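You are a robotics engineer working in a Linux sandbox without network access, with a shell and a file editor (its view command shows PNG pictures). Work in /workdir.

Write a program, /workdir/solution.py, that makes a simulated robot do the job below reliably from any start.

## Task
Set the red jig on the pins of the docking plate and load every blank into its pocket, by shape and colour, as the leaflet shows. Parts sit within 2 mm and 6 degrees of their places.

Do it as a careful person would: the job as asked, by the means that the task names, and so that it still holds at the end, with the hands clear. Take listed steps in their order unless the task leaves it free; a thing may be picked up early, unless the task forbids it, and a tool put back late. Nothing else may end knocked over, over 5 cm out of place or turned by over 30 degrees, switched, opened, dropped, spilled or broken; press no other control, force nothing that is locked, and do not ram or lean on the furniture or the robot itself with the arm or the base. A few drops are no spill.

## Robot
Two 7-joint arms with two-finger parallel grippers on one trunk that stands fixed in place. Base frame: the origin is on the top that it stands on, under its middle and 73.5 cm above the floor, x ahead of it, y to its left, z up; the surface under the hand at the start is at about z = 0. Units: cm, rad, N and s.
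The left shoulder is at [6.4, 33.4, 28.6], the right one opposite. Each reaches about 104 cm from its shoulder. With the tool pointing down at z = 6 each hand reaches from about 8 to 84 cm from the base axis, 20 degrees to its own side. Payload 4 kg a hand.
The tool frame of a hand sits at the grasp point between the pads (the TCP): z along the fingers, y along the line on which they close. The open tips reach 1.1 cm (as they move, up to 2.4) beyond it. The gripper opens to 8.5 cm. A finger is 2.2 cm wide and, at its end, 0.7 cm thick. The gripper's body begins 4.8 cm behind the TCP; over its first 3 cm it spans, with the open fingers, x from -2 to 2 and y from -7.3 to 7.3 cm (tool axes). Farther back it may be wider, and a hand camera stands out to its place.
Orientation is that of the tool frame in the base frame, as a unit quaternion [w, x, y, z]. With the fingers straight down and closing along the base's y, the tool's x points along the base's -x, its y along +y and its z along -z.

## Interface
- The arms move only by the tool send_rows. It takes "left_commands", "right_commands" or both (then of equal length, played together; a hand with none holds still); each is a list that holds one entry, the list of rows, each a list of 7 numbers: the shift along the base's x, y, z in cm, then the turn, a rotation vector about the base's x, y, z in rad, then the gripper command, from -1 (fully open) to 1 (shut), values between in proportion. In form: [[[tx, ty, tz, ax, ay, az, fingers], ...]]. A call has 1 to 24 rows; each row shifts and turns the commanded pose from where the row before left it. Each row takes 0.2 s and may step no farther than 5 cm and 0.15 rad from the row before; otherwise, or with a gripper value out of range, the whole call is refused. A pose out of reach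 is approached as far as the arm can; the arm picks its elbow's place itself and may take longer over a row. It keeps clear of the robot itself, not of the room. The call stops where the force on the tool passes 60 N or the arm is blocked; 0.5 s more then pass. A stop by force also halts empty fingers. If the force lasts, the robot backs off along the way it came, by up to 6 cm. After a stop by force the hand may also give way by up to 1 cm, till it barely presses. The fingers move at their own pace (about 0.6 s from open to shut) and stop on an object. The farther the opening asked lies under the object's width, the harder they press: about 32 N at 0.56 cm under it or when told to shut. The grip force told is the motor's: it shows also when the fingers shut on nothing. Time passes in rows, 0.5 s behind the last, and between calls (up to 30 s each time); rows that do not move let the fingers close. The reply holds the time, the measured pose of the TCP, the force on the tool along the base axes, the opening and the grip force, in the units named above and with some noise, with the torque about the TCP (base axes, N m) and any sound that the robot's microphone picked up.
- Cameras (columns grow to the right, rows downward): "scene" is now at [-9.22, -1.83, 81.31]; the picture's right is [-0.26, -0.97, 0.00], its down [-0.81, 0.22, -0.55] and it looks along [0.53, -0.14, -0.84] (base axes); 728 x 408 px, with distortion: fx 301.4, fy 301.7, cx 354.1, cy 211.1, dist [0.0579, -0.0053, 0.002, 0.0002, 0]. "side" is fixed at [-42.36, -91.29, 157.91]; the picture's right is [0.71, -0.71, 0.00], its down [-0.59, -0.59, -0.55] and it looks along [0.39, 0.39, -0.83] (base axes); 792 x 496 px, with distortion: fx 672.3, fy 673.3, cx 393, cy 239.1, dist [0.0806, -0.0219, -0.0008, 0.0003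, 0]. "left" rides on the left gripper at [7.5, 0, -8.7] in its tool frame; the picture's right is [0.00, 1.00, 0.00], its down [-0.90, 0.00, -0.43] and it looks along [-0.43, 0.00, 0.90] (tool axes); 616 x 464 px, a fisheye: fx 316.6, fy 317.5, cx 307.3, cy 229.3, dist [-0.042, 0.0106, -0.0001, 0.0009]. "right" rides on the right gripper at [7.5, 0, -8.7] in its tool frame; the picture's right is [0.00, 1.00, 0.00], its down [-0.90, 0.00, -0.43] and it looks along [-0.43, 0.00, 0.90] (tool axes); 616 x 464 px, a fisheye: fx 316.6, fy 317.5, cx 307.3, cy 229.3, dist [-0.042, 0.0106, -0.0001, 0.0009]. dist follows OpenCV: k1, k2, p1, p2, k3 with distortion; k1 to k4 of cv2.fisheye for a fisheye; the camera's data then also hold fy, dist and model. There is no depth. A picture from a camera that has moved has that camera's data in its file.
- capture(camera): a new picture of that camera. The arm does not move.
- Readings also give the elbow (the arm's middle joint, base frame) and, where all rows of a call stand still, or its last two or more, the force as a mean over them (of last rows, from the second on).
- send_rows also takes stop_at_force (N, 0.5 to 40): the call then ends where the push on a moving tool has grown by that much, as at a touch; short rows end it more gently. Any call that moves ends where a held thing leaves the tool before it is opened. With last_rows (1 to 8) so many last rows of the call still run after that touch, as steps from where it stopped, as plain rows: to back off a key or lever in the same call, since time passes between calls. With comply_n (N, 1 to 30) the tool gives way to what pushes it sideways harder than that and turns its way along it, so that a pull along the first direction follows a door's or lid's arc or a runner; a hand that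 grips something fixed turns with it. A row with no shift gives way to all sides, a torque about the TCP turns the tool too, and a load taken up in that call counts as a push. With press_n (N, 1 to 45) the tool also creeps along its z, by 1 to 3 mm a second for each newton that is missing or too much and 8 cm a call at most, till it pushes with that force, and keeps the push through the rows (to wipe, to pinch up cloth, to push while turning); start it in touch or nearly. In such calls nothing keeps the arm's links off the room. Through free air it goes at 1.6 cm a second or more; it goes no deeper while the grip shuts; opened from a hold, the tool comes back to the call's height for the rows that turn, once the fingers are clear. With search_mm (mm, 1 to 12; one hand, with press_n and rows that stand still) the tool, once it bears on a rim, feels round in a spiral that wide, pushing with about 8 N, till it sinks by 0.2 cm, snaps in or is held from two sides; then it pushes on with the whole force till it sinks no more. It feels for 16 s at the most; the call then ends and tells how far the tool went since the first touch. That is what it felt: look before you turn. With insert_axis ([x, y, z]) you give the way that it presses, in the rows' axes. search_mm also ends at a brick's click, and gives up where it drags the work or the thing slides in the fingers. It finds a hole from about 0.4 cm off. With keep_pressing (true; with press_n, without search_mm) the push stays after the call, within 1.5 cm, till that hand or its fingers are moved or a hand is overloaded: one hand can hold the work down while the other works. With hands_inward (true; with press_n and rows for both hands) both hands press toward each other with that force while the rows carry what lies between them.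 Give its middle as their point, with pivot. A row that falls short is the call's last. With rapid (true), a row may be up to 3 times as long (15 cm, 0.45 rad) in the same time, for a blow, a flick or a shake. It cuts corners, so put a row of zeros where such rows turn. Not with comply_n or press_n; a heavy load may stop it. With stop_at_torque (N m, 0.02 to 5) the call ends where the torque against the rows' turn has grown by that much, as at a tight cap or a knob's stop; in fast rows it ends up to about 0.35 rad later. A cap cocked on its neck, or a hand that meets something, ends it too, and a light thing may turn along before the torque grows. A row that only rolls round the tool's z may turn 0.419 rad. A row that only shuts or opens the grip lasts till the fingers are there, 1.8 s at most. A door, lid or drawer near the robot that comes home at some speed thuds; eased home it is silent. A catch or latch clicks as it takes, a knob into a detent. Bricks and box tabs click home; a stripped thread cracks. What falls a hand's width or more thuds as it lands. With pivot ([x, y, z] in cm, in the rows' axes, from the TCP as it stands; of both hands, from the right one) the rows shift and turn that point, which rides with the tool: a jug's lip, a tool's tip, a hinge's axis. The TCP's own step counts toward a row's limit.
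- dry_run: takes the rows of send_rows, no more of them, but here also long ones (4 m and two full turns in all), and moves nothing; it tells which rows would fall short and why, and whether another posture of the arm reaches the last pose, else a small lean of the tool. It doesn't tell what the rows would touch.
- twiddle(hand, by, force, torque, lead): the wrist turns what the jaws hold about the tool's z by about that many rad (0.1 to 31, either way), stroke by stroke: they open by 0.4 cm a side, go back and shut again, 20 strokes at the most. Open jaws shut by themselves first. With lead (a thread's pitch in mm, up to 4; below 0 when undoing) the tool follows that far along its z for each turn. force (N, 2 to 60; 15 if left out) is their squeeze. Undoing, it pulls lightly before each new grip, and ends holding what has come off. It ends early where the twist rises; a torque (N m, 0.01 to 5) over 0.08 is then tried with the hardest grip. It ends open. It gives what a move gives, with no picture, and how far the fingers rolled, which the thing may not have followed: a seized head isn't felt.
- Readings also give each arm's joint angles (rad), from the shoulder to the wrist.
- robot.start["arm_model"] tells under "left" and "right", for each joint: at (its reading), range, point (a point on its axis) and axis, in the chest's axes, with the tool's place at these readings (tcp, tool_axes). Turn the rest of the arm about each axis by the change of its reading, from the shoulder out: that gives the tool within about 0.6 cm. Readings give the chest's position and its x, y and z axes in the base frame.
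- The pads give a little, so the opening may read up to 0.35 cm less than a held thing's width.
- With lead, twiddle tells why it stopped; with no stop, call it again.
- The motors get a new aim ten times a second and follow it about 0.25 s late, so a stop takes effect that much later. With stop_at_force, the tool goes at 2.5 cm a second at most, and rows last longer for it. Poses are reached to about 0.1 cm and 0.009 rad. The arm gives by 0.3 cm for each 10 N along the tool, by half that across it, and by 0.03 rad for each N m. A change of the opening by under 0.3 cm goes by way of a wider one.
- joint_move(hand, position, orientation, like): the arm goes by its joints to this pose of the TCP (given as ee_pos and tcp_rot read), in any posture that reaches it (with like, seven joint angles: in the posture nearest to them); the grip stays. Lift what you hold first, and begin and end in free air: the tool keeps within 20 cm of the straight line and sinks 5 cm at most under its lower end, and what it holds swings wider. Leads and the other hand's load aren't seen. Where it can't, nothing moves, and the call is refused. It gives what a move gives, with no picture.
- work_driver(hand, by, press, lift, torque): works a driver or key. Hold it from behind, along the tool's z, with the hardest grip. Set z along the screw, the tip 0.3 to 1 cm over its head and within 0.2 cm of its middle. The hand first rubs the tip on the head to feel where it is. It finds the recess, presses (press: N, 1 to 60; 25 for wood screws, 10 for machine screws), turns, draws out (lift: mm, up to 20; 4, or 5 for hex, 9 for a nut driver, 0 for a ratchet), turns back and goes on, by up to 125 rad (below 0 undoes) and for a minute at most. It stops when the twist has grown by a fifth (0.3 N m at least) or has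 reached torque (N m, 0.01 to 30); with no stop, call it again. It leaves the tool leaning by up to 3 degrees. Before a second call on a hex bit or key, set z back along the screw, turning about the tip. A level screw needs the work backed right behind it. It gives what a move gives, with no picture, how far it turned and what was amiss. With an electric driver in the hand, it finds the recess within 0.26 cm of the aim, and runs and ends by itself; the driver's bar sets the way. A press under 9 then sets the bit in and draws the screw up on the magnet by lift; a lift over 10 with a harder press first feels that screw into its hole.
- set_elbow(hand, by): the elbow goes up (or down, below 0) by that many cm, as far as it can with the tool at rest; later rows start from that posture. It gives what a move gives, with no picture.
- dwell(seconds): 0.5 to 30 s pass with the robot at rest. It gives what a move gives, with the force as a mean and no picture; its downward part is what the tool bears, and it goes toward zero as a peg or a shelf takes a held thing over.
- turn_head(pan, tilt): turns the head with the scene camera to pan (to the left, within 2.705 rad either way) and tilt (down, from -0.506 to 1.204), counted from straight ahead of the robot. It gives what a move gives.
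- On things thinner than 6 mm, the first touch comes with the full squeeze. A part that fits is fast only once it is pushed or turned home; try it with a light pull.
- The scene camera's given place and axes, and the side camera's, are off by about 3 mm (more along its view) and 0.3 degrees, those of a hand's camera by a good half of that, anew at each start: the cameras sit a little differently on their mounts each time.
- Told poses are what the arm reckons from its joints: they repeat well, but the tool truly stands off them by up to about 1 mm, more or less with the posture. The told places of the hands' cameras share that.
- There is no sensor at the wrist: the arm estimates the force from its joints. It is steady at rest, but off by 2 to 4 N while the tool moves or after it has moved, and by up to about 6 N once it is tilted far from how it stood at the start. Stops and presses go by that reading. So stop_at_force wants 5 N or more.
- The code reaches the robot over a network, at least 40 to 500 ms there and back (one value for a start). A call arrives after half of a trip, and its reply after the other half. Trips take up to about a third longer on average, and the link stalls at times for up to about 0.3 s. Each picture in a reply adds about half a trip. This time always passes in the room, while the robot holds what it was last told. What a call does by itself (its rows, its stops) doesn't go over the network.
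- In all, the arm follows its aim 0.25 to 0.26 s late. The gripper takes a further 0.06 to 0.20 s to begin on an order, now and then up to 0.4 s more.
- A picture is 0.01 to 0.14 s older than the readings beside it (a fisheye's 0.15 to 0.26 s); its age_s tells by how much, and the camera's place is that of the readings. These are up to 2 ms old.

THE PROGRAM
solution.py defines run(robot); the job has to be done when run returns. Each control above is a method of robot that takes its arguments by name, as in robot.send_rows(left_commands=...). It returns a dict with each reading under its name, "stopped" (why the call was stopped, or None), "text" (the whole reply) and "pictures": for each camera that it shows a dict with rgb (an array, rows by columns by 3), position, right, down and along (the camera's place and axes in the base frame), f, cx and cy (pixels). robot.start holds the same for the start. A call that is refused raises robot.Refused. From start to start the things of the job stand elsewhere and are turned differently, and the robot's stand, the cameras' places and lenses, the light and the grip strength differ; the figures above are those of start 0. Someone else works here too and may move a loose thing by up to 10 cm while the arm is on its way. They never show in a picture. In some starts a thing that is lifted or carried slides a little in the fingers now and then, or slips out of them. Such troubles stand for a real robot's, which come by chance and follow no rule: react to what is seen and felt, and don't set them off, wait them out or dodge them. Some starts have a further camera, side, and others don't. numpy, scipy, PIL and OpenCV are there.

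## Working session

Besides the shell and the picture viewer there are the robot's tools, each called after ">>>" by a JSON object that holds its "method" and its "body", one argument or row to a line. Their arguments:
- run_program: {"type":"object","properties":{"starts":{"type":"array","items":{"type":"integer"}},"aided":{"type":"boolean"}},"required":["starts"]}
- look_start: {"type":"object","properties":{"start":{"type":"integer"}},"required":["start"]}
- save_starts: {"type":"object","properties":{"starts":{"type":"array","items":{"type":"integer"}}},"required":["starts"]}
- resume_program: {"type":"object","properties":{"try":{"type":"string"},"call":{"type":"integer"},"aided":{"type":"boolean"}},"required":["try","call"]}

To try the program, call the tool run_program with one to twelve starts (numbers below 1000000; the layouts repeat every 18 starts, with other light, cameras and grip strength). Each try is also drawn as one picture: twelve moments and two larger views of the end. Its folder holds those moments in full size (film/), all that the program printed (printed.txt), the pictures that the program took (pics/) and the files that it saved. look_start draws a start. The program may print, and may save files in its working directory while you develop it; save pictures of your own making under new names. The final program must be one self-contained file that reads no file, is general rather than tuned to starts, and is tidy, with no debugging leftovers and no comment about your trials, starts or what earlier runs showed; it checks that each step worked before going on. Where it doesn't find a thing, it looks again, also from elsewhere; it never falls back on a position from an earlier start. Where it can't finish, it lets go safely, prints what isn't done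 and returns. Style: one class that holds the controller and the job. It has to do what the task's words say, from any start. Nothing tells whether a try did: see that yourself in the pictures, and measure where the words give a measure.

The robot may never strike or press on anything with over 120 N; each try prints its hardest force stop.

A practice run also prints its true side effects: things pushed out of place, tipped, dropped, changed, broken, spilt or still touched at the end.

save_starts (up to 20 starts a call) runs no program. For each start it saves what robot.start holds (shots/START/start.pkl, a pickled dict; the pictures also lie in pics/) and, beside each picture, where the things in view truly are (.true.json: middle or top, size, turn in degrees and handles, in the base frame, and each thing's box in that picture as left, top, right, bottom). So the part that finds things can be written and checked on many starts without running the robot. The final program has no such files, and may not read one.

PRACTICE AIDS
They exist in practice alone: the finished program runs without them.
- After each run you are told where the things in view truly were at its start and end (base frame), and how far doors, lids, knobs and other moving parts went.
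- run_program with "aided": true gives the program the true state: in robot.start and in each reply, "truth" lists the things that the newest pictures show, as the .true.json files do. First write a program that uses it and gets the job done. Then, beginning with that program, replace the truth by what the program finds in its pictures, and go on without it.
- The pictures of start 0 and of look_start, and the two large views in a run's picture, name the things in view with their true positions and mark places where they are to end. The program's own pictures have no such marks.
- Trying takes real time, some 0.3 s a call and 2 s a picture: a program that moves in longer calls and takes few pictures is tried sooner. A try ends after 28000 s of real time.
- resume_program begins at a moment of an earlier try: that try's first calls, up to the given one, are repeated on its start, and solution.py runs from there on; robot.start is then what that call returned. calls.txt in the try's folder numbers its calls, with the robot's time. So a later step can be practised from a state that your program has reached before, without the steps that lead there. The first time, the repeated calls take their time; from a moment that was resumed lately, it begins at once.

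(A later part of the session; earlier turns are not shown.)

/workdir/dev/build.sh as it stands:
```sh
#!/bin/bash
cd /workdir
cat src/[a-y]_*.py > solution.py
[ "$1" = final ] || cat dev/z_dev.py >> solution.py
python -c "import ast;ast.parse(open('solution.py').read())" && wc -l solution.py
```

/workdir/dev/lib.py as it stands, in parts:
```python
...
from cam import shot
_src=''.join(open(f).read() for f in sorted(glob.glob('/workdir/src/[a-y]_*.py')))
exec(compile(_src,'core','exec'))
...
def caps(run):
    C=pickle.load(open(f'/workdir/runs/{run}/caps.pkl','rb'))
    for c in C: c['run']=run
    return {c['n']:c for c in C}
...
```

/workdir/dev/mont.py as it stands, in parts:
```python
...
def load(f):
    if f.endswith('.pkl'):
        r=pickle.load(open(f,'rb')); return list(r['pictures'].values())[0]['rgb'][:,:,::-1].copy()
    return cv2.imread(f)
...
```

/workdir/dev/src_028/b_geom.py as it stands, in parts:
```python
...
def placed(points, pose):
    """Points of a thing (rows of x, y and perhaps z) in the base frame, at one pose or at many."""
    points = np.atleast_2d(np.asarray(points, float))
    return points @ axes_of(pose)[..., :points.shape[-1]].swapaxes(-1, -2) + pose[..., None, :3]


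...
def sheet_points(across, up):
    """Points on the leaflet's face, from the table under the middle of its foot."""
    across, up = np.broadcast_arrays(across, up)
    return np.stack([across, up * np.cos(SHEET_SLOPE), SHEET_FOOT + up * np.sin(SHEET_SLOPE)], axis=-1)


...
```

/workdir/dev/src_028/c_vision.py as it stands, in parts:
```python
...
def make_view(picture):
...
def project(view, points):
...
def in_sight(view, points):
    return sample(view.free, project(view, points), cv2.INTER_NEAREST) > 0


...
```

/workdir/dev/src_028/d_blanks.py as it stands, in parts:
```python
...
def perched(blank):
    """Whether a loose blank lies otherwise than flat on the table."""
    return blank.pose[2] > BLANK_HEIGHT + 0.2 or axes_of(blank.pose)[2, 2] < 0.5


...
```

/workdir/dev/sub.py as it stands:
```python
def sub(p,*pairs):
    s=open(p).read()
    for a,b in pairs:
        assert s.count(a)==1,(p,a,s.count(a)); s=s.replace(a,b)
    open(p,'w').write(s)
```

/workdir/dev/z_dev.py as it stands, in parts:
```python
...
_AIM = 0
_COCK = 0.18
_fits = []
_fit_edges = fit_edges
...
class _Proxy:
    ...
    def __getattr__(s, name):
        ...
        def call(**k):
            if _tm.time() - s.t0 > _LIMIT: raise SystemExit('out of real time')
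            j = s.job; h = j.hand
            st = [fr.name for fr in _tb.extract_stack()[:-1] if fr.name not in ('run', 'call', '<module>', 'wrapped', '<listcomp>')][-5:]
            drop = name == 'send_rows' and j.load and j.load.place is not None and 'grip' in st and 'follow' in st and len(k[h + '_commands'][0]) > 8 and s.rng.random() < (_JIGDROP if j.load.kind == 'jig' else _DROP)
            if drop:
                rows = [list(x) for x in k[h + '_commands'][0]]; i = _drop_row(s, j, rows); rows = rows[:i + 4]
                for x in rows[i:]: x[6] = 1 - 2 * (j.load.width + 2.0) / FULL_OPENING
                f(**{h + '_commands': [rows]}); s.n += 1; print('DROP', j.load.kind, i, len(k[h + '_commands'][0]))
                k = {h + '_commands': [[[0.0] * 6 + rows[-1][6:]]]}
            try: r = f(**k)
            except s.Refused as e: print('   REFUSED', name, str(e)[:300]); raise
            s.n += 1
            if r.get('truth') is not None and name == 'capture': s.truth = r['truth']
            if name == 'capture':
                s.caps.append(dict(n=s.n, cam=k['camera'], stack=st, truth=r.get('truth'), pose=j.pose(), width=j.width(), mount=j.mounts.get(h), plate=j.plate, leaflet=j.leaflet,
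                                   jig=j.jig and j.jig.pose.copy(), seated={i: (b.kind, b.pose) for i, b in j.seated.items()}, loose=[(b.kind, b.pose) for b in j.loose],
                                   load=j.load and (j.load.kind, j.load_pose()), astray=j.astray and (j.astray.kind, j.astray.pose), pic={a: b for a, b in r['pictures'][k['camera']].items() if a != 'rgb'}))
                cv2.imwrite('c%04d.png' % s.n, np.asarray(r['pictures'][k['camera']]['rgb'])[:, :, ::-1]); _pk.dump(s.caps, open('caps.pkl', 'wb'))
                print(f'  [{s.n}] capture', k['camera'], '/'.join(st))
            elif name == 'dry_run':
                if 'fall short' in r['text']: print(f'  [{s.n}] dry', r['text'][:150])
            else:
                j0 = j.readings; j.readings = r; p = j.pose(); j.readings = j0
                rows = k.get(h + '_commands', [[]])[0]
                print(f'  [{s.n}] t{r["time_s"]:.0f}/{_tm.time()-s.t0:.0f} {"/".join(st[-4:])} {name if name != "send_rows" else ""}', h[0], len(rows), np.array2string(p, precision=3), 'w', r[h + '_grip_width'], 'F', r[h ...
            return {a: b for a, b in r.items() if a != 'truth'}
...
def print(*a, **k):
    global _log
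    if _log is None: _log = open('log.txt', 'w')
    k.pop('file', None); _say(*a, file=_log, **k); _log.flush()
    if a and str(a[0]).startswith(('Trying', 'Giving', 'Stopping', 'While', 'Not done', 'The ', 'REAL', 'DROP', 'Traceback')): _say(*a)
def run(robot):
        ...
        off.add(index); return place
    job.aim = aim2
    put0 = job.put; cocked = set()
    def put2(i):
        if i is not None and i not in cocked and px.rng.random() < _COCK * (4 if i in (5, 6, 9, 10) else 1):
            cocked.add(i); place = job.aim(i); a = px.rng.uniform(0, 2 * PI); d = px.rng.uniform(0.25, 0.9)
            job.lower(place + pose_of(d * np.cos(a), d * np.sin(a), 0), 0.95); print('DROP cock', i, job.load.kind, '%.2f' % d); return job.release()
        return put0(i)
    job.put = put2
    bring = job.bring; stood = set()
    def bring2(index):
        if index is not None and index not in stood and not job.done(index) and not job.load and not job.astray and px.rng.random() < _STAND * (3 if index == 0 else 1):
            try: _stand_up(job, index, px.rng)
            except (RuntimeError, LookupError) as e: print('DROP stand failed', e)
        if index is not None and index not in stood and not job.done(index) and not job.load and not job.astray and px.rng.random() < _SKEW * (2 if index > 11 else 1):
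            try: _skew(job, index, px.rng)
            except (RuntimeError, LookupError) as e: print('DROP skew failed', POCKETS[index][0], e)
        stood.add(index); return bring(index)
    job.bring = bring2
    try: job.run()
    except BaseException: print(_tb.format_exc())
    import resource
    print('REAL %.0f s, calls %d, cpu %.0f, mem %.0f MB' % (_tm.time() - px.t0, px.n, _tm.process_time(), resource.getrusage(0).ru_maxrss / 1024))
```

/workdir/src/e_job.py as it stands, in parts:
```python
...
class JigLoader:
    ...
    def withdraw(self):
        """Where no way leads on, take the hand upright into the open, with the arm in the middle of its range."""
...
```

```bash
cd /workdir && for r in runs/036_start*; do echo $r; awk '/^DROP cock/{c=14} c>0 && /^(DROP|SEAT|ASTRAY|PLAN|Trying|LOWER)/{print; c--; if ($0 ~ /^SEAT.*True/) c=0}' $r/log.txt | cut -c1-170; done
```

```text
runs/036_start6009
DROP cock 0 white 0.60
SEAT 0 white False 0.56 33 [-0.12 -0.15  0.    0.    0.    0.  ] 
Trying again: the white piece doesn't seem to sit right.
SEAT 0 white False 0.70 94 [-0.06 -0.05 -0.13 -0.02 -0.31 -0.08] 
SEAT 1 white False 0.92 111 [ 0.06 -0.02 -0.34  0.   -0.07  0.08] 
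SEAT 2 white False 0.93 71 [ 0.05  0.06 -0.35  0.01 -0.04  0.09] 
ASTRAY [('white', array([43.96, -5.56,  3.02,  4.66, -0.27, -0.12]), np.float64(0.75), '')] [ 36.06 -14.19   1.8    4.71   0.     0.  ]
PLAN ('white', 'right', 2.4, 2.6, 1.2, array([43.9 , -5.34,  2.74,  1.51,  0.27, -0.05]), array([44.25, -5.22,  2.33,  1.57,  0.  , -0.17]), '')
PLAN ('white', 'right', 0.4, 2.6, 1.2, array([43.83, -5.27,  2.7 ,  1.51,  0.27, -0.05]), array([44.25, -5.22,  2.33,  1.57,  0.  , -0.17]), '')
LOWER -0.10 [-0.    0.11]
SEAT 0 white True 0.93 56 [ 0.   -0.03  0.   -0.    0.    0.  ] 
DROP cock 5 yellow 0.55
SEAT 5 yellow False 1.00 48 [ 0.32 -0.05  0.   -0.    0.    0.  ] 
Trying again: the yellow piece doesn't seem to sit right.
SEAT 5 yellow False 0.40 38 [ 0.11  0.06  0.01  0.   -0.    0.04] 
SEAT 6 yellow False 0.92 88 [ 0.06 -0.04 -0.27  0.   -0.02  0.11] 
ASTRAY [('yellow', array([ 40.22, -11.2 ,   3.2 ,   0.53,   0.  ,   0.  ]), np.float64(0.86), '')] [ 36.06 -14.19   1.8    4.71   0.     0.  ]
PLAN ('yellow', 'right', 2.0, 2.8, 1.2, array([ 40.22, -11.2 ,   2.48,  -2.61,   0.  ,   0.  ]), array([ 39.66, -11.28,   1.88,  -2.62,   0.  ,   0.  ]), '')
PLAN ('yellow', 'right', -0.9, 2.8, 1.2, array([ 40.25, -11.19,   2.5 ,  -2.62,   0.  ,   0.  ]), array([ 39.66, -11.28,   1.88,  -2.62,   0.  ,   0.  ]), '')
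LOWER 0.03 [ 0.01 -0.  ]
SEAT 5 yellow True 0.96 46 [-0.02  0.01  0.    0.    0.    0.  ] 
DROP cock 6 yellow 0.39
SEAT 6 yellow True 0.92 44 [-0.    0.    0.    0.02  0.    0.  ] 
DROP cock 9 black 0.37
SEAT 9 black True 0.77 37 [0.07 0.01 0.   0.   0.   0.  ] 
DROP cock 10 gold 0.33
SEAT 10 gold True 0.95 36 [0.01 0.01 0.   0.   0.   0.  ] 
DROP cock 12 beech 0.49
SEAT 12 beech True 1.00 55 [-0.03  0.07  0.   -0.01  0.    0.  ] 
DROP cock 13 beech 0.46
SEAT 13 beech False 0.69 38 [ 0.02 -0.22  0.    0.03  0.    0.  ] 
Trying again: the beech piece doesn't seem to sit right.
SEAT 13 beech False 1.00 128 [ 0.02 -0.13  0.37  0.   -0.22 -0.08] 
SEAT 14 beech False 0.87 112 [ 0.02 -0.08 -0.44 -0.   -0.09  0.1 ] 
ASTRAY [('beech', array([ 27.86, -11.48,   3.03,   4.71,  -0.25,  -0.09]), np.float64(0.91), '')] [ 36.06 -14.19   1.8    4.71   0.     0.  ]
PLAN ('beech', 'right', 8.1, 2.6, 1.2, array([ 27.84, -11.47,   2.96,   1.57,   0.25,   0.44]), array([ 27.86, -11.37,   2.52,   1.57,   0.  ,   0.35]), '')
PLAN ('beech', 'right', 7.3, 2.6, 1.2, array([ 27.86, -11.62,   3.1 ,   1.56,   0.25,   0.61]), array([ 27.86, -11.54,   2.69,   1.57,   0.  ,   0.52]), '')
LOWER 0.42 [-0.05 -0.04]
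SEAT 13 beech True 0.98 54 [-0.05  0.06  0.    0.01  0.    0.  ] 
runs/036_start6011
DROP cock 5 yellow 0.50
SEAT 5 yellow True 0.71 34 [-0.01 -0.03  0.    0.01  0.    0.  ] 
DROP cock 6 yellow 0.38
SEAT 6 yellow True 0.97 39 [-0.07  0.    0.    0.02  0.    0.  ] 
DROP cock 9 black 0.59
SEAT 9 black True 0.88 35 [0.13 0.04 0.   0.   0.   0.  ] 
DROP cock 10 gold 0.32
SEAT 10 gold False 0.69 33 [0.05 0.01 0.   0.   0.   0.  ] 
Trying again: the gold piece doesn't seem to sit right.
SEAT 10 gold False 0.87 89 [ 0.1  -0.03  0.2   0.   -0.12  0.07] 
ASTRAY [('gold', array([32.54,  3.22,  2.95,  0.  ,  0.01,  0.26]), np.float64(0.59), '')] [36.    6.09  1.8   4.72  0.    0.  ]
PLAN ('gold', 'right', 0.7, 2.8, 1.2, array([32.35,  3.22,  2.26,  3.14, -0.01, -0.26]), array([32.41,  3.17,  1.88, -3.14,  0.  ,  0.  ]), '')
PLAN ('gold', 'right', -2.3, 2.8, 1.2, array([32.3 ,  3.21,  2.27,  3.13, -0.01, -0.26]), array([32.41,  3.17,  1.88, -3.14,  0.  ,  0.  ]), '')
LOWER 0.11 [ 0.01 -0.04]
SEAT 10 gold True 1.00 48 [ 0.05 -0.03  0.    0.    0.    0.  ] 
DROP cock 11 black 0.57
SEAT 11 black True 0.56 27 [-0.03  0.01  0.    0.    0.    0.  ] 
runs/036_start6014
DROP cock 5 yellow 0.44
SEAT 5 yellow False 0.52 25 [-0.09  0.03  0.   -0.    0.    0.  ] 
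Trying again: the yellow piece doesn't seem to sit right.
SEAT 5 yellow False 0.99 95 [-0.03  0.03  0.3   0.01 -0.    0.23] 
SEAT 6 yellow False 0.89 71 [-0.04  0.03 -0.29  0.   -0.    0.08] 
ASTRAY [('yellow', array([39.71,  9.03,  2.93,  0.56,  0.23, -0.16]), np.float64(0.76), '')] [36.18  6.07  1.8   4.71  0.    0.  ]
PLAN ('yellow', 'right', 4.4, 2.8, 1.2, array([39.5 ,  8.99,  2.62, -2.58, -0.23, -0.01]), array([39.56,  8.85,  2.32, -2.62,  0.  , -0.17]), '')
PLAN ('yellow', 'right', 1.3, 2.8, 1.2, array([39.52,  9.01,  2.67, -2.58, -0.23, -0.01]), array([39.56,  8.85,  2.32, -2.62,  0.  , -0.17]), '')
LOWER 0.05 [-0.01  0.04]
SEAT 5 yellow True 1.00 48 [0.01 0.06 0.   0.   0.   0.  ] 
DROP cock 6 yellow 0.56
SEAT 6 yellow False 0.31 15 [ 0.14 -0.04  0.   -0.    0.    0.  ] 
Trying again: the yellow piece doesn't seem to sit right.
SEAT 6 yellow False 0.51 49 [ 0.01  0.04 -0.43 -0.02  0.24  0.03] 
ASTRAY [('yellow', array([40.14,  3.73,  3.2 ,  0.53,  0.  ,  0.  ]), np.float64(0.82), '')] [36.18  6.07  1.8   4.71  0.    0.  ]
PLAN ('yellow', 'right', 0.3, 2.8, 1.2, array([40.14,  3.73,  2.48,  2.63,  0.  ,  0.  ]), array([39.79,  3.18,  1.88,  2.62,  0.  ,  0.  ]), '')
PLAN ('yellow', 'right', -2.4, 2.8, 1.2, array([40.21,  3.68,  2.54,  2.64,  0.  ,  0.  ]), array([39.79,  3.18,  1.88,  2.62,  0.  ,  0.  ]), '')
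LOWER 0.04 [ 0.04 -0.03]
SEAT 6 yellow True 0.98 47 [ 0.01 -0.02  0.    0.    0.    0.  ] 
DROP cock 9 black 0.88
SEAT 9 black False 0.60 29 [0.24 0.02 0.   0.   0.   0.  ] 
Trying again: the black piece doesn't seem to sit right.
SEAT 9 black False 0.43 42 [-0.04 -0.01 -0.19  0.   -0.03  0.03] 
SEAT 11 black False 0.77 65 [-0.03 -0.04 -0.38  0.   -0.01  0.12] 
ASTRAY [('black', array([31.61,  9.07,  3.2 ,  0.  ,  0.  ,  0.  ]), np.float64(0.6), '')] [36.18  6.07  1.8   4.71  0.    0.  ]
PLAN ('black', 'right', 0.1, 2.8, 1.2, array([31.61,  9.07,  2.48, -0.  ,  0.  ,  0.  ]), array([32.58,  8.97,  1.88,  0.  ,  0.  ,  0.  ]), '')
PLAN ('black', 'right', -2.5, 2.8, 1.2, array([31.57,  9.08,  2.41,  0.  ,  0.  ,  0.  ]), array([32.58,  8.97,  1.88,  0.  ,  0.  ,  0.  ]), '')
LOWER -0.10 [0.03 0.01]
SEAT 9 black True 0.85 41 [-0.11  0.03  0.    0.    0.    0.  ] 
DROP cock 10 gold 0.44
SEAT 10 gold False 0.54 26 [ 0.08 -0.02  0.    0.    0.    0.  ] 
Trying again: the gold piece doesn't seem to sit right.
SEAT 10 gold False 0.99 105 [ 0.02 -0.09  0.21  0.   -0.08  0.15] 
ASTRAY [('gold', array([32.56,  3.09,  2.85,  0.  ,  0.26,  0.04]), np.float64(0.73), '')] [36.18  6.07  1.8   4.71  0.    0.  ]
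PLAN ('gold', 'right', 15.0, 2.8, 1.2, array([32.33,  3.04,  2.56, -2.6 , -0.24, -0.08]), array([32.34,  3.17,  2.32, -3.14,  0.  , -0.17]), '')
PLAN ('gold', 'right', 10.9, 2.8, 1.2, array([32.31,  3.03,  2.59, -2.59, -0.24, -0.08]), array([32.34,  3.17,  2.32, -3.14,  0.  , -0.17]), '')
LOWER 0.01 [0.03 0.02]
SEAT 10 gold True 0.90 43 [-0.    0.01  0.    0.    0.    0.  ] 
```

```bash
cd /workdir && python - <<'E'
import sys; sys.path.insert(0,'dev')
from sub import sub
sub('dev/z_dev.py',
("d = px.rng.uniform(0.25, 0.9)","d = px.rng.uniform(0.42, 0.55)"),
("    job.put = put2\n","""    job.put = put2
    if _TIGHT:
        plans0 = job.plans
        job.plans = lambda thing, target, tight=False: plans0(thing, target, tight or thing.kind != 'jig' and perched(thing))
        check0 = job.check_placed
        def check2(i):
            check0(i)
            if px.rng.random() < 0.2: print('DROP withdraw'); job.withdraw()
        job.check_placed = check2
"""),("_COCK = 0.18\n","_COCK = 0.25\n_TIGHT = 1\n"))
E
dev/build.sh
```

```text
1699 solution.py
```

>>> {"method": "run_program", "body": {
  "starts": [6011,6009,6014]
}}

```text
start 6011: the program ran to its end; ended at 943 s after 509 calls; force stops 0; side effects: none; picture: runs/037_start6011/film.png
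truly, at the start (base frame, cm): red jig middle [29.6, 35.3, 1.7], turned 171.0 degrees; white name blank middle [42.0, -39.3, 0.7], turned 176.0 degrees; white name blank middle [13.4, -8.9, 0.7], turned 77.0 degrees; white name blank middle [60.0, -21.9, 0.7], turned -15.0 degrees; white name blank middle [48.2, -23.0, 0.7], turned -175.0 degrees; blue hexagon blank middle [48.5, -17.1, 0.7], turned -78.0 degrees; yellow hexagon blank middle [37.9, -27.6, 0.7], turned -51.0 degrees; yellow hexagon blank middle [15.1, -15.7, 0.7], turned -38.0 degrees; blue hexagon blank middle [53.9, -16.6, 0.7], turned 30.0 degrees; gold round blank middle [31.1, -22.6, 0.7], turned -64.0 degrees; black round blank middle [9.7, -25.2, 0.7], turned 52.0 degrees; gold round blank middle [31.9, -16.6, 0.7], turned 88.0 degrees; black round blank middle [22.6, -32.9, 0.7], turned 101.0 degrees; beech shield blank middle [42.0, -19.2, 0.7], turned -130.0 degrees; beech shield blank middle [26.9, -43.8, 0.7], turned 166.0 degrees; beech shield blank middle [35.9, -11.1, 0.7], turned -112.0 degrees
truly, at the end (base frame, cm): red jig middle [36.0, 6.0, 2.5], turned -90.0 degrees; white name blank middle [44.2, 14.8, 1.9], turned -90.0 degrees; white name blank middle [44.2, -2.7, 1.9], turned 90.0 degrees; white name blank middle [44.2, 3.1, 1.9], turned 90.0 degrees; white name blank middle [44.3, 8.9, 1.9], turned -90.0 degrees; blue hexagon blank middle [39.7, 14.7, 1.9], turned 30.0 degrees; yellow hexagon blank middle [39.6, 8.9, 1.9], turned -150.0 degrees; yellow hexagon blank middle [39.6, 3.1, 1.9], turned 90.0 degrees; blue hexagon blank middle [39.6, -2.6, 1.9], turned 30.0 degrees; gold round blank middle [32.4, 3.1, 1.9], turned -32.0 degrees; black round blank middle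 [32.4, -2.7, 1.9], turned 112.0 degrees; gold round blank middle [32.4, 14.7, 1.9], turned 119.0 degrees; black round blank middle [32.4, 8.9, 1.9], turned 102.0 degrees; beech shield blank middle [27.8, 8.8, 1.9], turned -90.0 degrees; beech shield blank middle [27.8, 14.8, 1.9], turned 90.0 degrees; beech shield blank middle [27.9, 3.1, 1.9], turned -90.0 degrees
DROP cock 1 white 0.47
DROP cock 5 yellow 0.44
DROP cock 6 yellow 0.44
Trying again: the yellow piece doesn't seem to sit right.
DROP cock 7 blue 0.49
Trying again: the blue piece doesn't seem to sit right.
DROP cock 9 black 0.46
DROP cock 10 gold 0.45
DROP withdraw
DROP cock 12 beech 0.52
Trying again: the beech piece doesn't seem to sit right.
DROP withdraw
DROP cock 14 beech 0.52
The yellow blank of pocket 6 doesn't seem to sit right.
The beech blank of pocket 15 doesn't seem to sit right.
DROP withdraw
The jig is docked and loaded.
REAL 1691 s, calls 509, cpu 157, mem 183 MB

start 6009: the program ran to its end; ended at 922 s after 495 calls; force stops 0; side effects: none; picture: runs/037_start6009/film.png
truly, at the start (base frame, cm): red jig middle [31.9, 26.7, 1.7], turned -77.0 degrees; white name blank middle [38.1, -58.1, 0.7], turned 95.0 degrees; white name blank middle [19.2, -20.8, 0.7], turned -10.0 degrees; white name blank middle [53.0, -39.0, 0.7], turned -11.0 degrees; white name blank middle [34.0, -44.0, 0.7], turned -5.0 degrees; blue hexagon blank middle [44.6, -33.6, 0.7], turned 86.0 degrees; yellow hexagon blank middle [29.5, -54.1, 0.7], turned -50.0 degrees; yellow hexagon blank middle [23.5, -44.6, 0.7], turned -172.0 degrees; blue hexagon blank middle [50.2, -46.7, 0.7], turned 21.0 degrees; gold round blank middle [22.5, -37.2, 0.7], turned 76.0 degrees; black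 round blank middle [6.5, -49.4, 0.7], turned 104.0 degrees; gold round blank middle [29.5, -30.1, 0.7], turned -66.0 degrees; black round blank middle [31.8, -37.8, 0.7], turned -92.0 degrees; beech shield blank middle [45.2, -40.1, 0.7], turned -121.0 degrees; beech shield blank middle [29.1, -59.9, 0.7], turned -74.0 degrees; beech shield blank middle [37.5, -37.0, 0.7], turned -69.0 degrees
truly, at the end (base frame, cm): red jig middle [36.0, -14.0, 2.5], turned -90.0 degrees; white name blank middle [44.3, -5.3, 1.9], turned -90.0 degrees; white name blank middle [44.3, -22.8, 1.9], turned 90.0 degrees; white name blank middle [44.2, -16.9, 1.9], turned 90.0 degrees; white name blank middle [44.3, -11.1, 1.9], turned -90.0 degrees; blue hexagon blank middle [39.6, -5.3, 1.9], turned 150.0 degrees; yellow hexagon blank middle [39.7, -11.1, 1.9], turned -90.0 degrees; yellow hexagon blank middle [39.7, -16.9, 1.9], turned 29.0 degrees; blue hexagon blank middle [39.6, -22.7, 1.9], turned -30.0 degrees; gold round blank middle [32.4, -16.9, 1.9], turned 77.0 degrees; black round blank middle [32.4, -22.7, 1.9], turned -155.0 degrees; gold round blank middle [32.4, -5.3, 1.9], turned -6.0 degrees; black round blank middle [32.5, -11.1, 1.9], turned -60.0 degrees; beech shield blank middle [27.8, -11.2, 1.9], turned -90.0 degrees; beech shield blank middle [27.9, -5.2, 1.9], turned 91.0 degrees; beech shield blank middle [27.9, -17.0, 1.9], turned -90.0 degrees
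DROP cock 0 white 0.53
DROP cock 3 white 0.48
Trying again: the white piece doesn't seem to sit right.
DROP cock 5 yellow 0.51
DROP cock 6 yellow 0.50
Trying again: the yellow piece doesn't seem to sit right.
DROP withdraw
DROP cock 9 black 0.53
Trying again: the black piece doesn't seem to sit right.
DROP cock 10 gold 0.52
Trying again: the grip on the black piece missed.
DROP withdraw
DROP cock 14 beech 0.45
Trying again: the beech piece doesn't seem to sit right.
DROP withdraw
The yellow blank of pocket 6 doesn't seem to sit right.
The jig is docked and loaded.
REAL 1675 s, calls 495, cpu 157, mem 202 MB

start 6014: the program ran to its end; ended at 807 s after 451 calls; force stops 0; side effects: none; picture: runs/037_start6014/film.png
truly, at the start (base frame, cm): red jig middle [28.0, 34.8, 1.7], turned -178.0 degrees; white name blank middle [46.3, -40.3, 0.7], turned -100.0 degrees; white name blank middle [21.3, -5.8, 0.7], turned 158.0 degrees; white name blank middle [52.0, -17.8, 0.7], turned -97.0 degrees; white name blank middle [45.9, -29.9, 0.7], turned -115.0 degrees; blue hexagon blank middle [49.4, -9.2, 0.7], turned 137.0 degrees; yellow hexagon blank middle [33.1, -39.5, 0.7], turned 38.0 degrees; yellow hexagon blank middle [18.7, -23.2, 0.7], turned 169.0 degrees; blue hexagon blank middle [63.6, -24.2, 0.7], turned 22.0 degrees; gold round blank middle [28.9, -17.4, 0.7], turned 112.0 degrees; black round blank middle [24.8, -24.0, 0.7], turned -102.0 degrees; gold round blank middle [37.1, -12.7, 0.7], turned 25.0 degrees; black round blank middle [32.6, -25.0, 0.7], turned -55.0 degrees; beech shield blank middle [40.0, -25.7, 0.7], turned -80.0 degrees; beech shield blank middle [15.3, -30.0, 0.7], turned 81.0 degrees; beech shield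 blank middle [30.7, -11.6, 0.7], turned -39.0 degrees
truly, at the end (base frame, cm): red jig middle [36.0, 6.0, 2.5], turned -90.0 degrees; white name blank middle [44.2, -2.8, 1.9], turned 90.0 degrees; white name blank middle [44.3, 3.1, 1.9], turned 90.0 degrees; white name blank middle [44.3, 8.9, 1.9], turned -90.0 degrees; white name blank middle [44.3, 14.7, 1.9], turned -90.0 degrees; blue hexagon blank middle [39.6, -2.7, 1.9], turned -150.0 degrees; yellow hexagon blank middle [39.6, 8.9, 1.9], turned 90.0 degrees; yellow hexagon blank middle [39.7, 3.1, 1.9], turned -90.0 degrees; blue hexagon blank middle [39.7, 14.7, 1.9], turned 90.0 degrees; gold round blank middle [32.5, 3.1, 1.9], turned 150.0 degrees; black round blank middle [32.5, -2.7, 1.9], turned -132.0 degrees; gold round blank middle [32.5, 14.7, 1.9], turned 88.0 degrees; black round blank middle [32.4, 8.9, 1.9], turned 8.0 degrees; beech shield blank middle [27.9, 14.8, 1.9], turned 90.0 degrees; beech shield blank middle [27.9, 3.0, 1.9], turned -90.0 degrees; beech shield blank middle [27.8, 8.7, 1.9], turned -90.0 degrees
DROP withdraw
Trying again: the grip on the white piece missed.
DROP cock 5 yellow 0.54
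DROP withdraw
DROP cock 6 yellow 0.50
Trying again: the yellow piece doesn't seem to sit right.
DROP withdraw
DROP withdraw
DROP cock 8 gold 0.42
Trying again: the gold piece doesn't seem to sit right.
Trying again: the gold piece slipped out of the fingers.
DROP cock 9 black 0.53
DROP cock 10 gold 0.54
Trying again: the gold piece doesn't seem to sit right.
DROP withdraw
The jig is docked and loaded.
REAL 1456 s, calls 451, cpu 112, mem 178 MB
```

```bash
cd /workdir && cat dev/sheet.py; ls shots | sort -n | tr '\n' ' '; ls shots/0 shots/0/pics; for r in runs/037_start*; do grep -c "^PLAN.* 0.7, array" $r/log.txt; grep -o "F \[[^]]*\]" $r/log.txt | tr -d 'F[],' | awk '{f=sqrt($1*$1+$2*$2+$3*$3); if(f>m)m=f} END{print "max force",m}'; done
```

```text
import pickle, numpy as np, cv2, sys
cam=sys.argv[1]; ids=[int(a) for a in sys.argv[3:]]
ims=[]
for i in ids:
    s=pickle.load(open(f'shots/{i}/start.pkl','rb'))
    if cam in s['pictures']:
        im=s['pictures'][cam]['rgb'][:,:,::-1].copy()
        cv2.putText(im,str(i),(5,25),0,0.9,(0,255,0),2); ims.append(im)
h=max(i.shape[0] for i in ims); w=max(i.shape[1] for i in ims)
nc=2 if cam in('scene','side') else 3
nr=(len(ims)+nc-1)//nc
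out=np.zeros((nr*h,nc*w,3),np.uint8)
for k,im in enumerate(ims): out[k//nc*h:k//nc*h+im.shape[0],k%nc*w:k%nc*w+im.shape[1]]=im
cv2.imwrite(sys.argv[2],out)
0 1 2 3 4 5 6 7 8 9 10 11 12 13 14 15 16 17 18 19 27 34 100 101 102 103 104 105 106 107 108 109 110 111 112 113 114 115 116 117 118 119 1000 5003 6003 77777 123456 200016 999999 shots/0:
pics
start.pkl

shots/0/pics:
000_left.json
000_left.png
000_left.true.json
000_right.json
000_right.png
000_right.true.json
000_scene.json
000_scene.png
000_scene.true.json
000_side.json
000_side.png
000_side.true.json
8
max force 6.37103
10
max force 6.54294
6
max force 11.4774
```

```bash
cd /workdir && cat > dev/leaf.py <<'E'
import glob, pickle, re, sys, numpy as np, cv2
ns = {}
exec(''.join(open(f).read() for f in sorted(glob.glob('src/[a-y]_*.py'))), ns); globals().update(ns)
best = {}
u, v = np.meshgrid(np.linspace(9.5, 20.5, 290), np.linspace(11.5, 1.5, 264))
for f in glob.glob('runs/0[123]*/caps.pkl'):
    lay = int(re.search(r'start(\d+)', f).group(1)) % 18
    try: caps = pickle.load(open(f, 'rb'))
    except Exception: continue
    leaflet = caps[-1].get('leaflet')
    if leaflet is None or len(leaflet) != 6: continue
    pts = placed(sheet_points(u, v).reshape(-1, 3), leaflet).reshape(*u.shape, 3)
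    for c in caps:
        if c['cam'] == 'scene': continue
        view = make_view({**c['pic'], 'rgb': np.zeros((464, 616, 3))})
        px = project(view, pts[[0, 0, -1, -1], [0, -1, -1, 0]])
        if in_sight(view, pts[::20, ::20]).all() and px[:, 1].max() < 290:
            area = cv2.contourArea(np.float32(px))
            if area > best.get(lay, (0,))[0]: best[lay] = (area, f.replace('caps.pkl', 'c%04d.png' % c['n']), project(view, pts))
out = np.zeros((3 * 264, 6 * 290, 3), np.uint8)
for lay, (a, f, px) in best.items():
    im = cv2.remap(cv2.imread(f), np.float32(px), None, cv2.INTER_CUBIC); cv2.putText(im, str(lay), (3, 20), 0, 0.7, (0, 255, 0), 2)
    out[lay // 6 * 264:lay // 6 * 264 + 264, lay % 6 * 290:lay % 6 * 290 + 290] = im
cv2.imwrite('/tmp/a.png', out); print(sorted(best))
E
python dev/leaf.py
```

```text
[0, 1, 2, 5, 7, 8, 9, 10, 11, 12, 13, 15, 16, 17]
```

View /tmp/a.png

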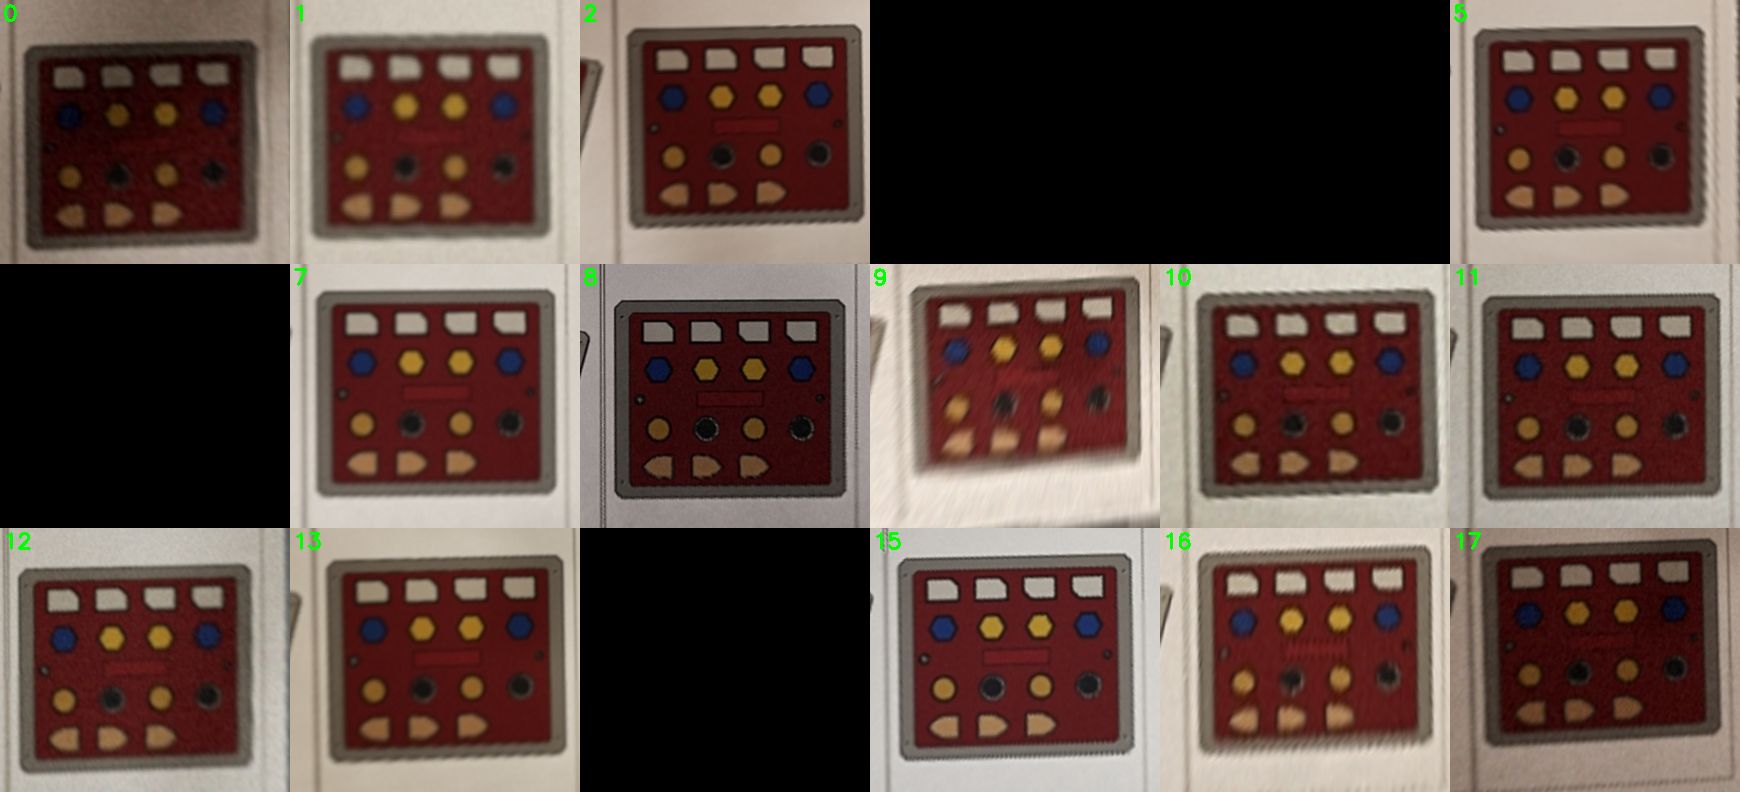

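```bash
cd /workdir && cat > dev/leaf2.py <<'E'
import glob, pickle, re, sys, numpy as np, cv2
ns = {}
exec(''.join(open(f).read() for f in sorted(glob.glob('src/[a-y]_*.py'))), ns); globals().update(ns)
best = {3: [], 4: [], 6: [], 14: []}
u, v = np.meshgrid(np.linspace(9.5, 20.5, 290), np.linspace(11.5, 1.5, 264))
for f in glob.glob('runs/0[123]*/caps.pkl'):
    lay = int(re.search(r'start(\d+)', f).group(1)) % 18
    if lay not in best: continue
    caps = pickle.load(open(f, 'rb')); leaflet = caps[-1].get('leaflet')
    if leaflet is None or len(leaflet) != 6: continue
    pts = placed(sheet_points(u, v).reshape(-1, 3), leaflet).reshape(*u.shape, 3)
    for c in caps:
        if c['cam'] == 'scene': continue
        view = make_view({**c['pic'], 'rgb': np.zeros((464, 616, 3))})
        s = in_sight(view, pts[30:-30:10, 30:-30:10]).mean()
        best[lay].append((s, f.replace('caps.pkl', 'c%04d.png' % c['n']), project(view, pts[::2, ::2])))
out = np.zeros((3 * 264, 4 * 290, 3), np.uint8)
for k, lay in enumerate(best):
    for r, (a, f, px) in enumerate(sorted(best[lay], key=lambda t: -t[0])[:3]):
        im = cv2.resize(cv2.remap(cv2.imread(f), np.float32(px), None, cv2.INTER_CUBIC), (290, 264)); cv2.putText(im, str(lay), (3, 20), 0, 0.7, (0, 255, 0), 2)
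        out[r * 264:r * 264 + 264, k * 290:k * 290 + 290] = im
cv2.imwrite('/tmp/a.png', out)
E
python dev/leaf2.py
```

```text
(no output)
```

View /tmp/a.png

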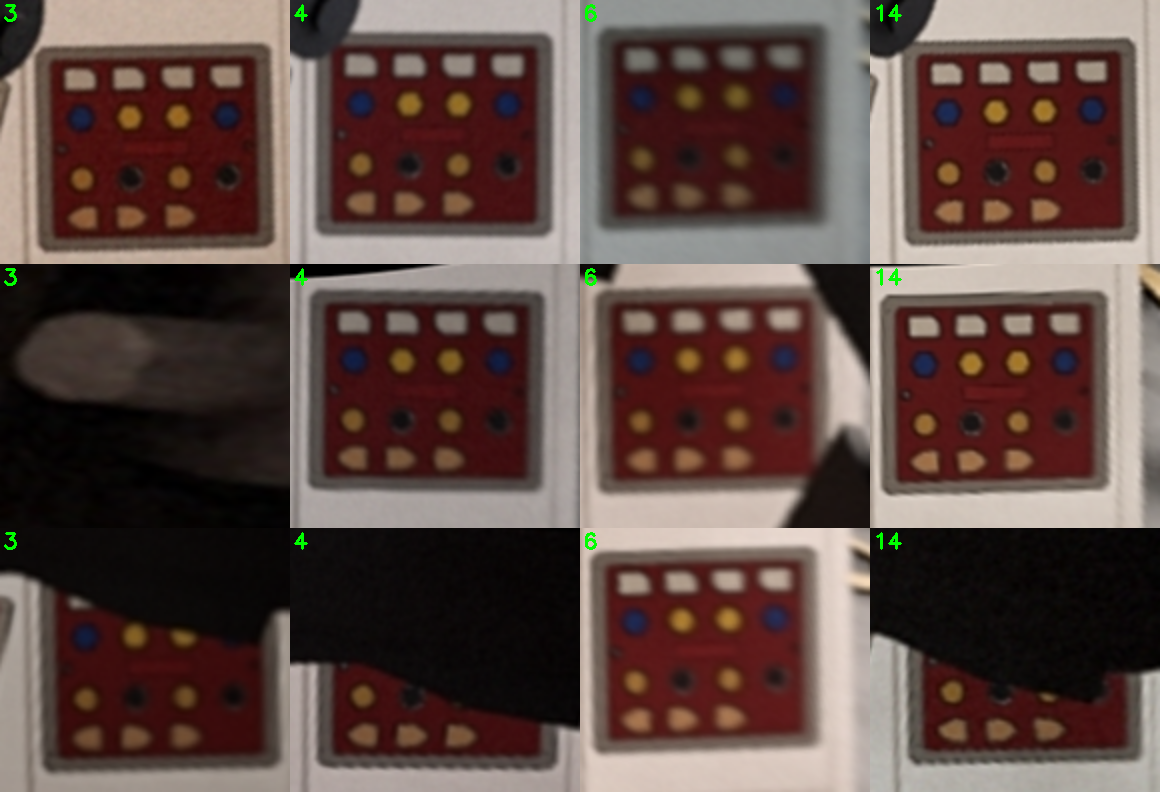

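```bash
cd /workdir && python - <<'E'
import sys,re; sys.path.insert(0,'dev')
from sub import sub
sub('dev/z_dev.py',("_COCK = 0.25\n_TIGHT = 1\n","_COCK = 0\n_TIGHT = 0\n"))
E
dev/build.sh final && awk 'length>120{print FILENAME": "FNR}' solution.py; python -m pyflakes solution.py 2>&1 | head; python - <<'E'
import ast,re
s=open('/workdir/solution.py').read(); t=ast.parse(s)
names=[]
for n in ast.walk(t):
    if isinstance(n,(ast.FunctionDef,ast.ClassDef)): names.append(n.name)
for n in t.body:
    if isinstance(n,ast.Assign):
        for x in ast.walk(n.targets[0]):
            if isinstance(x,ast.Name): names.append(x.id)
    if isinstance(n,(ast.Import,ast.ImportFrom)): names+=[a.asname or a.name for a in n.names]
print('used once:',[n for n in names if len(re.findall(r'\b'+n+r'\b',s))<2])
print([l.strip() for l in s.split('\n') if re.search(r'open\(|truth|pickle|imwrite|sleep|TODO|trial|\bstart \d',l)])
print([l.strip() for l in s.split('\n') if 'print(' in l])
E
cp solution.py dev/final_038.py; cp -r src dev/src_038; python -c "print([(s,s%18) for s in range(7002,7020)])"
```

```text
1534 solution.py
python3.13: No module named pyflakes
used once: ['__init__']
['def in_the_open(self, view, spot):', 'if pixel < 0.25 and self.in_the_open(view, spot):', 'plain = (pixel_size(view, blank.pose[:3]) < 0.09 and self.in_the_open(view, blank.pose[:3])']
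['print(f"Trying again: {trouble}.")', 'print(f"Giving this up for now: {trouble}.")', 'print(f"The {POCKETS[index][0]} blank of pocket {index + 1} doesn\'t seem to sit right.")', 'print(f"While taking the hand clear: {trouble}.")', 'print("Not done: " + "; ".join(undone) + "." if undone else "The jig is docked and loaded.")', 'print(f"Stopping: {trouble!r}.")']
[(7002, 0), (7003, 1), (7004, 2), (7005, 3), (7006, 4), (7007, 5), (7008, 6), (7009, 7), (7010, 8), (7011, 9), (7012, 10), (7013, 11), (7014, 12), (7015, 13), (7016, 14), (7017, 15), (7018, 16), (7019, 17)]
```

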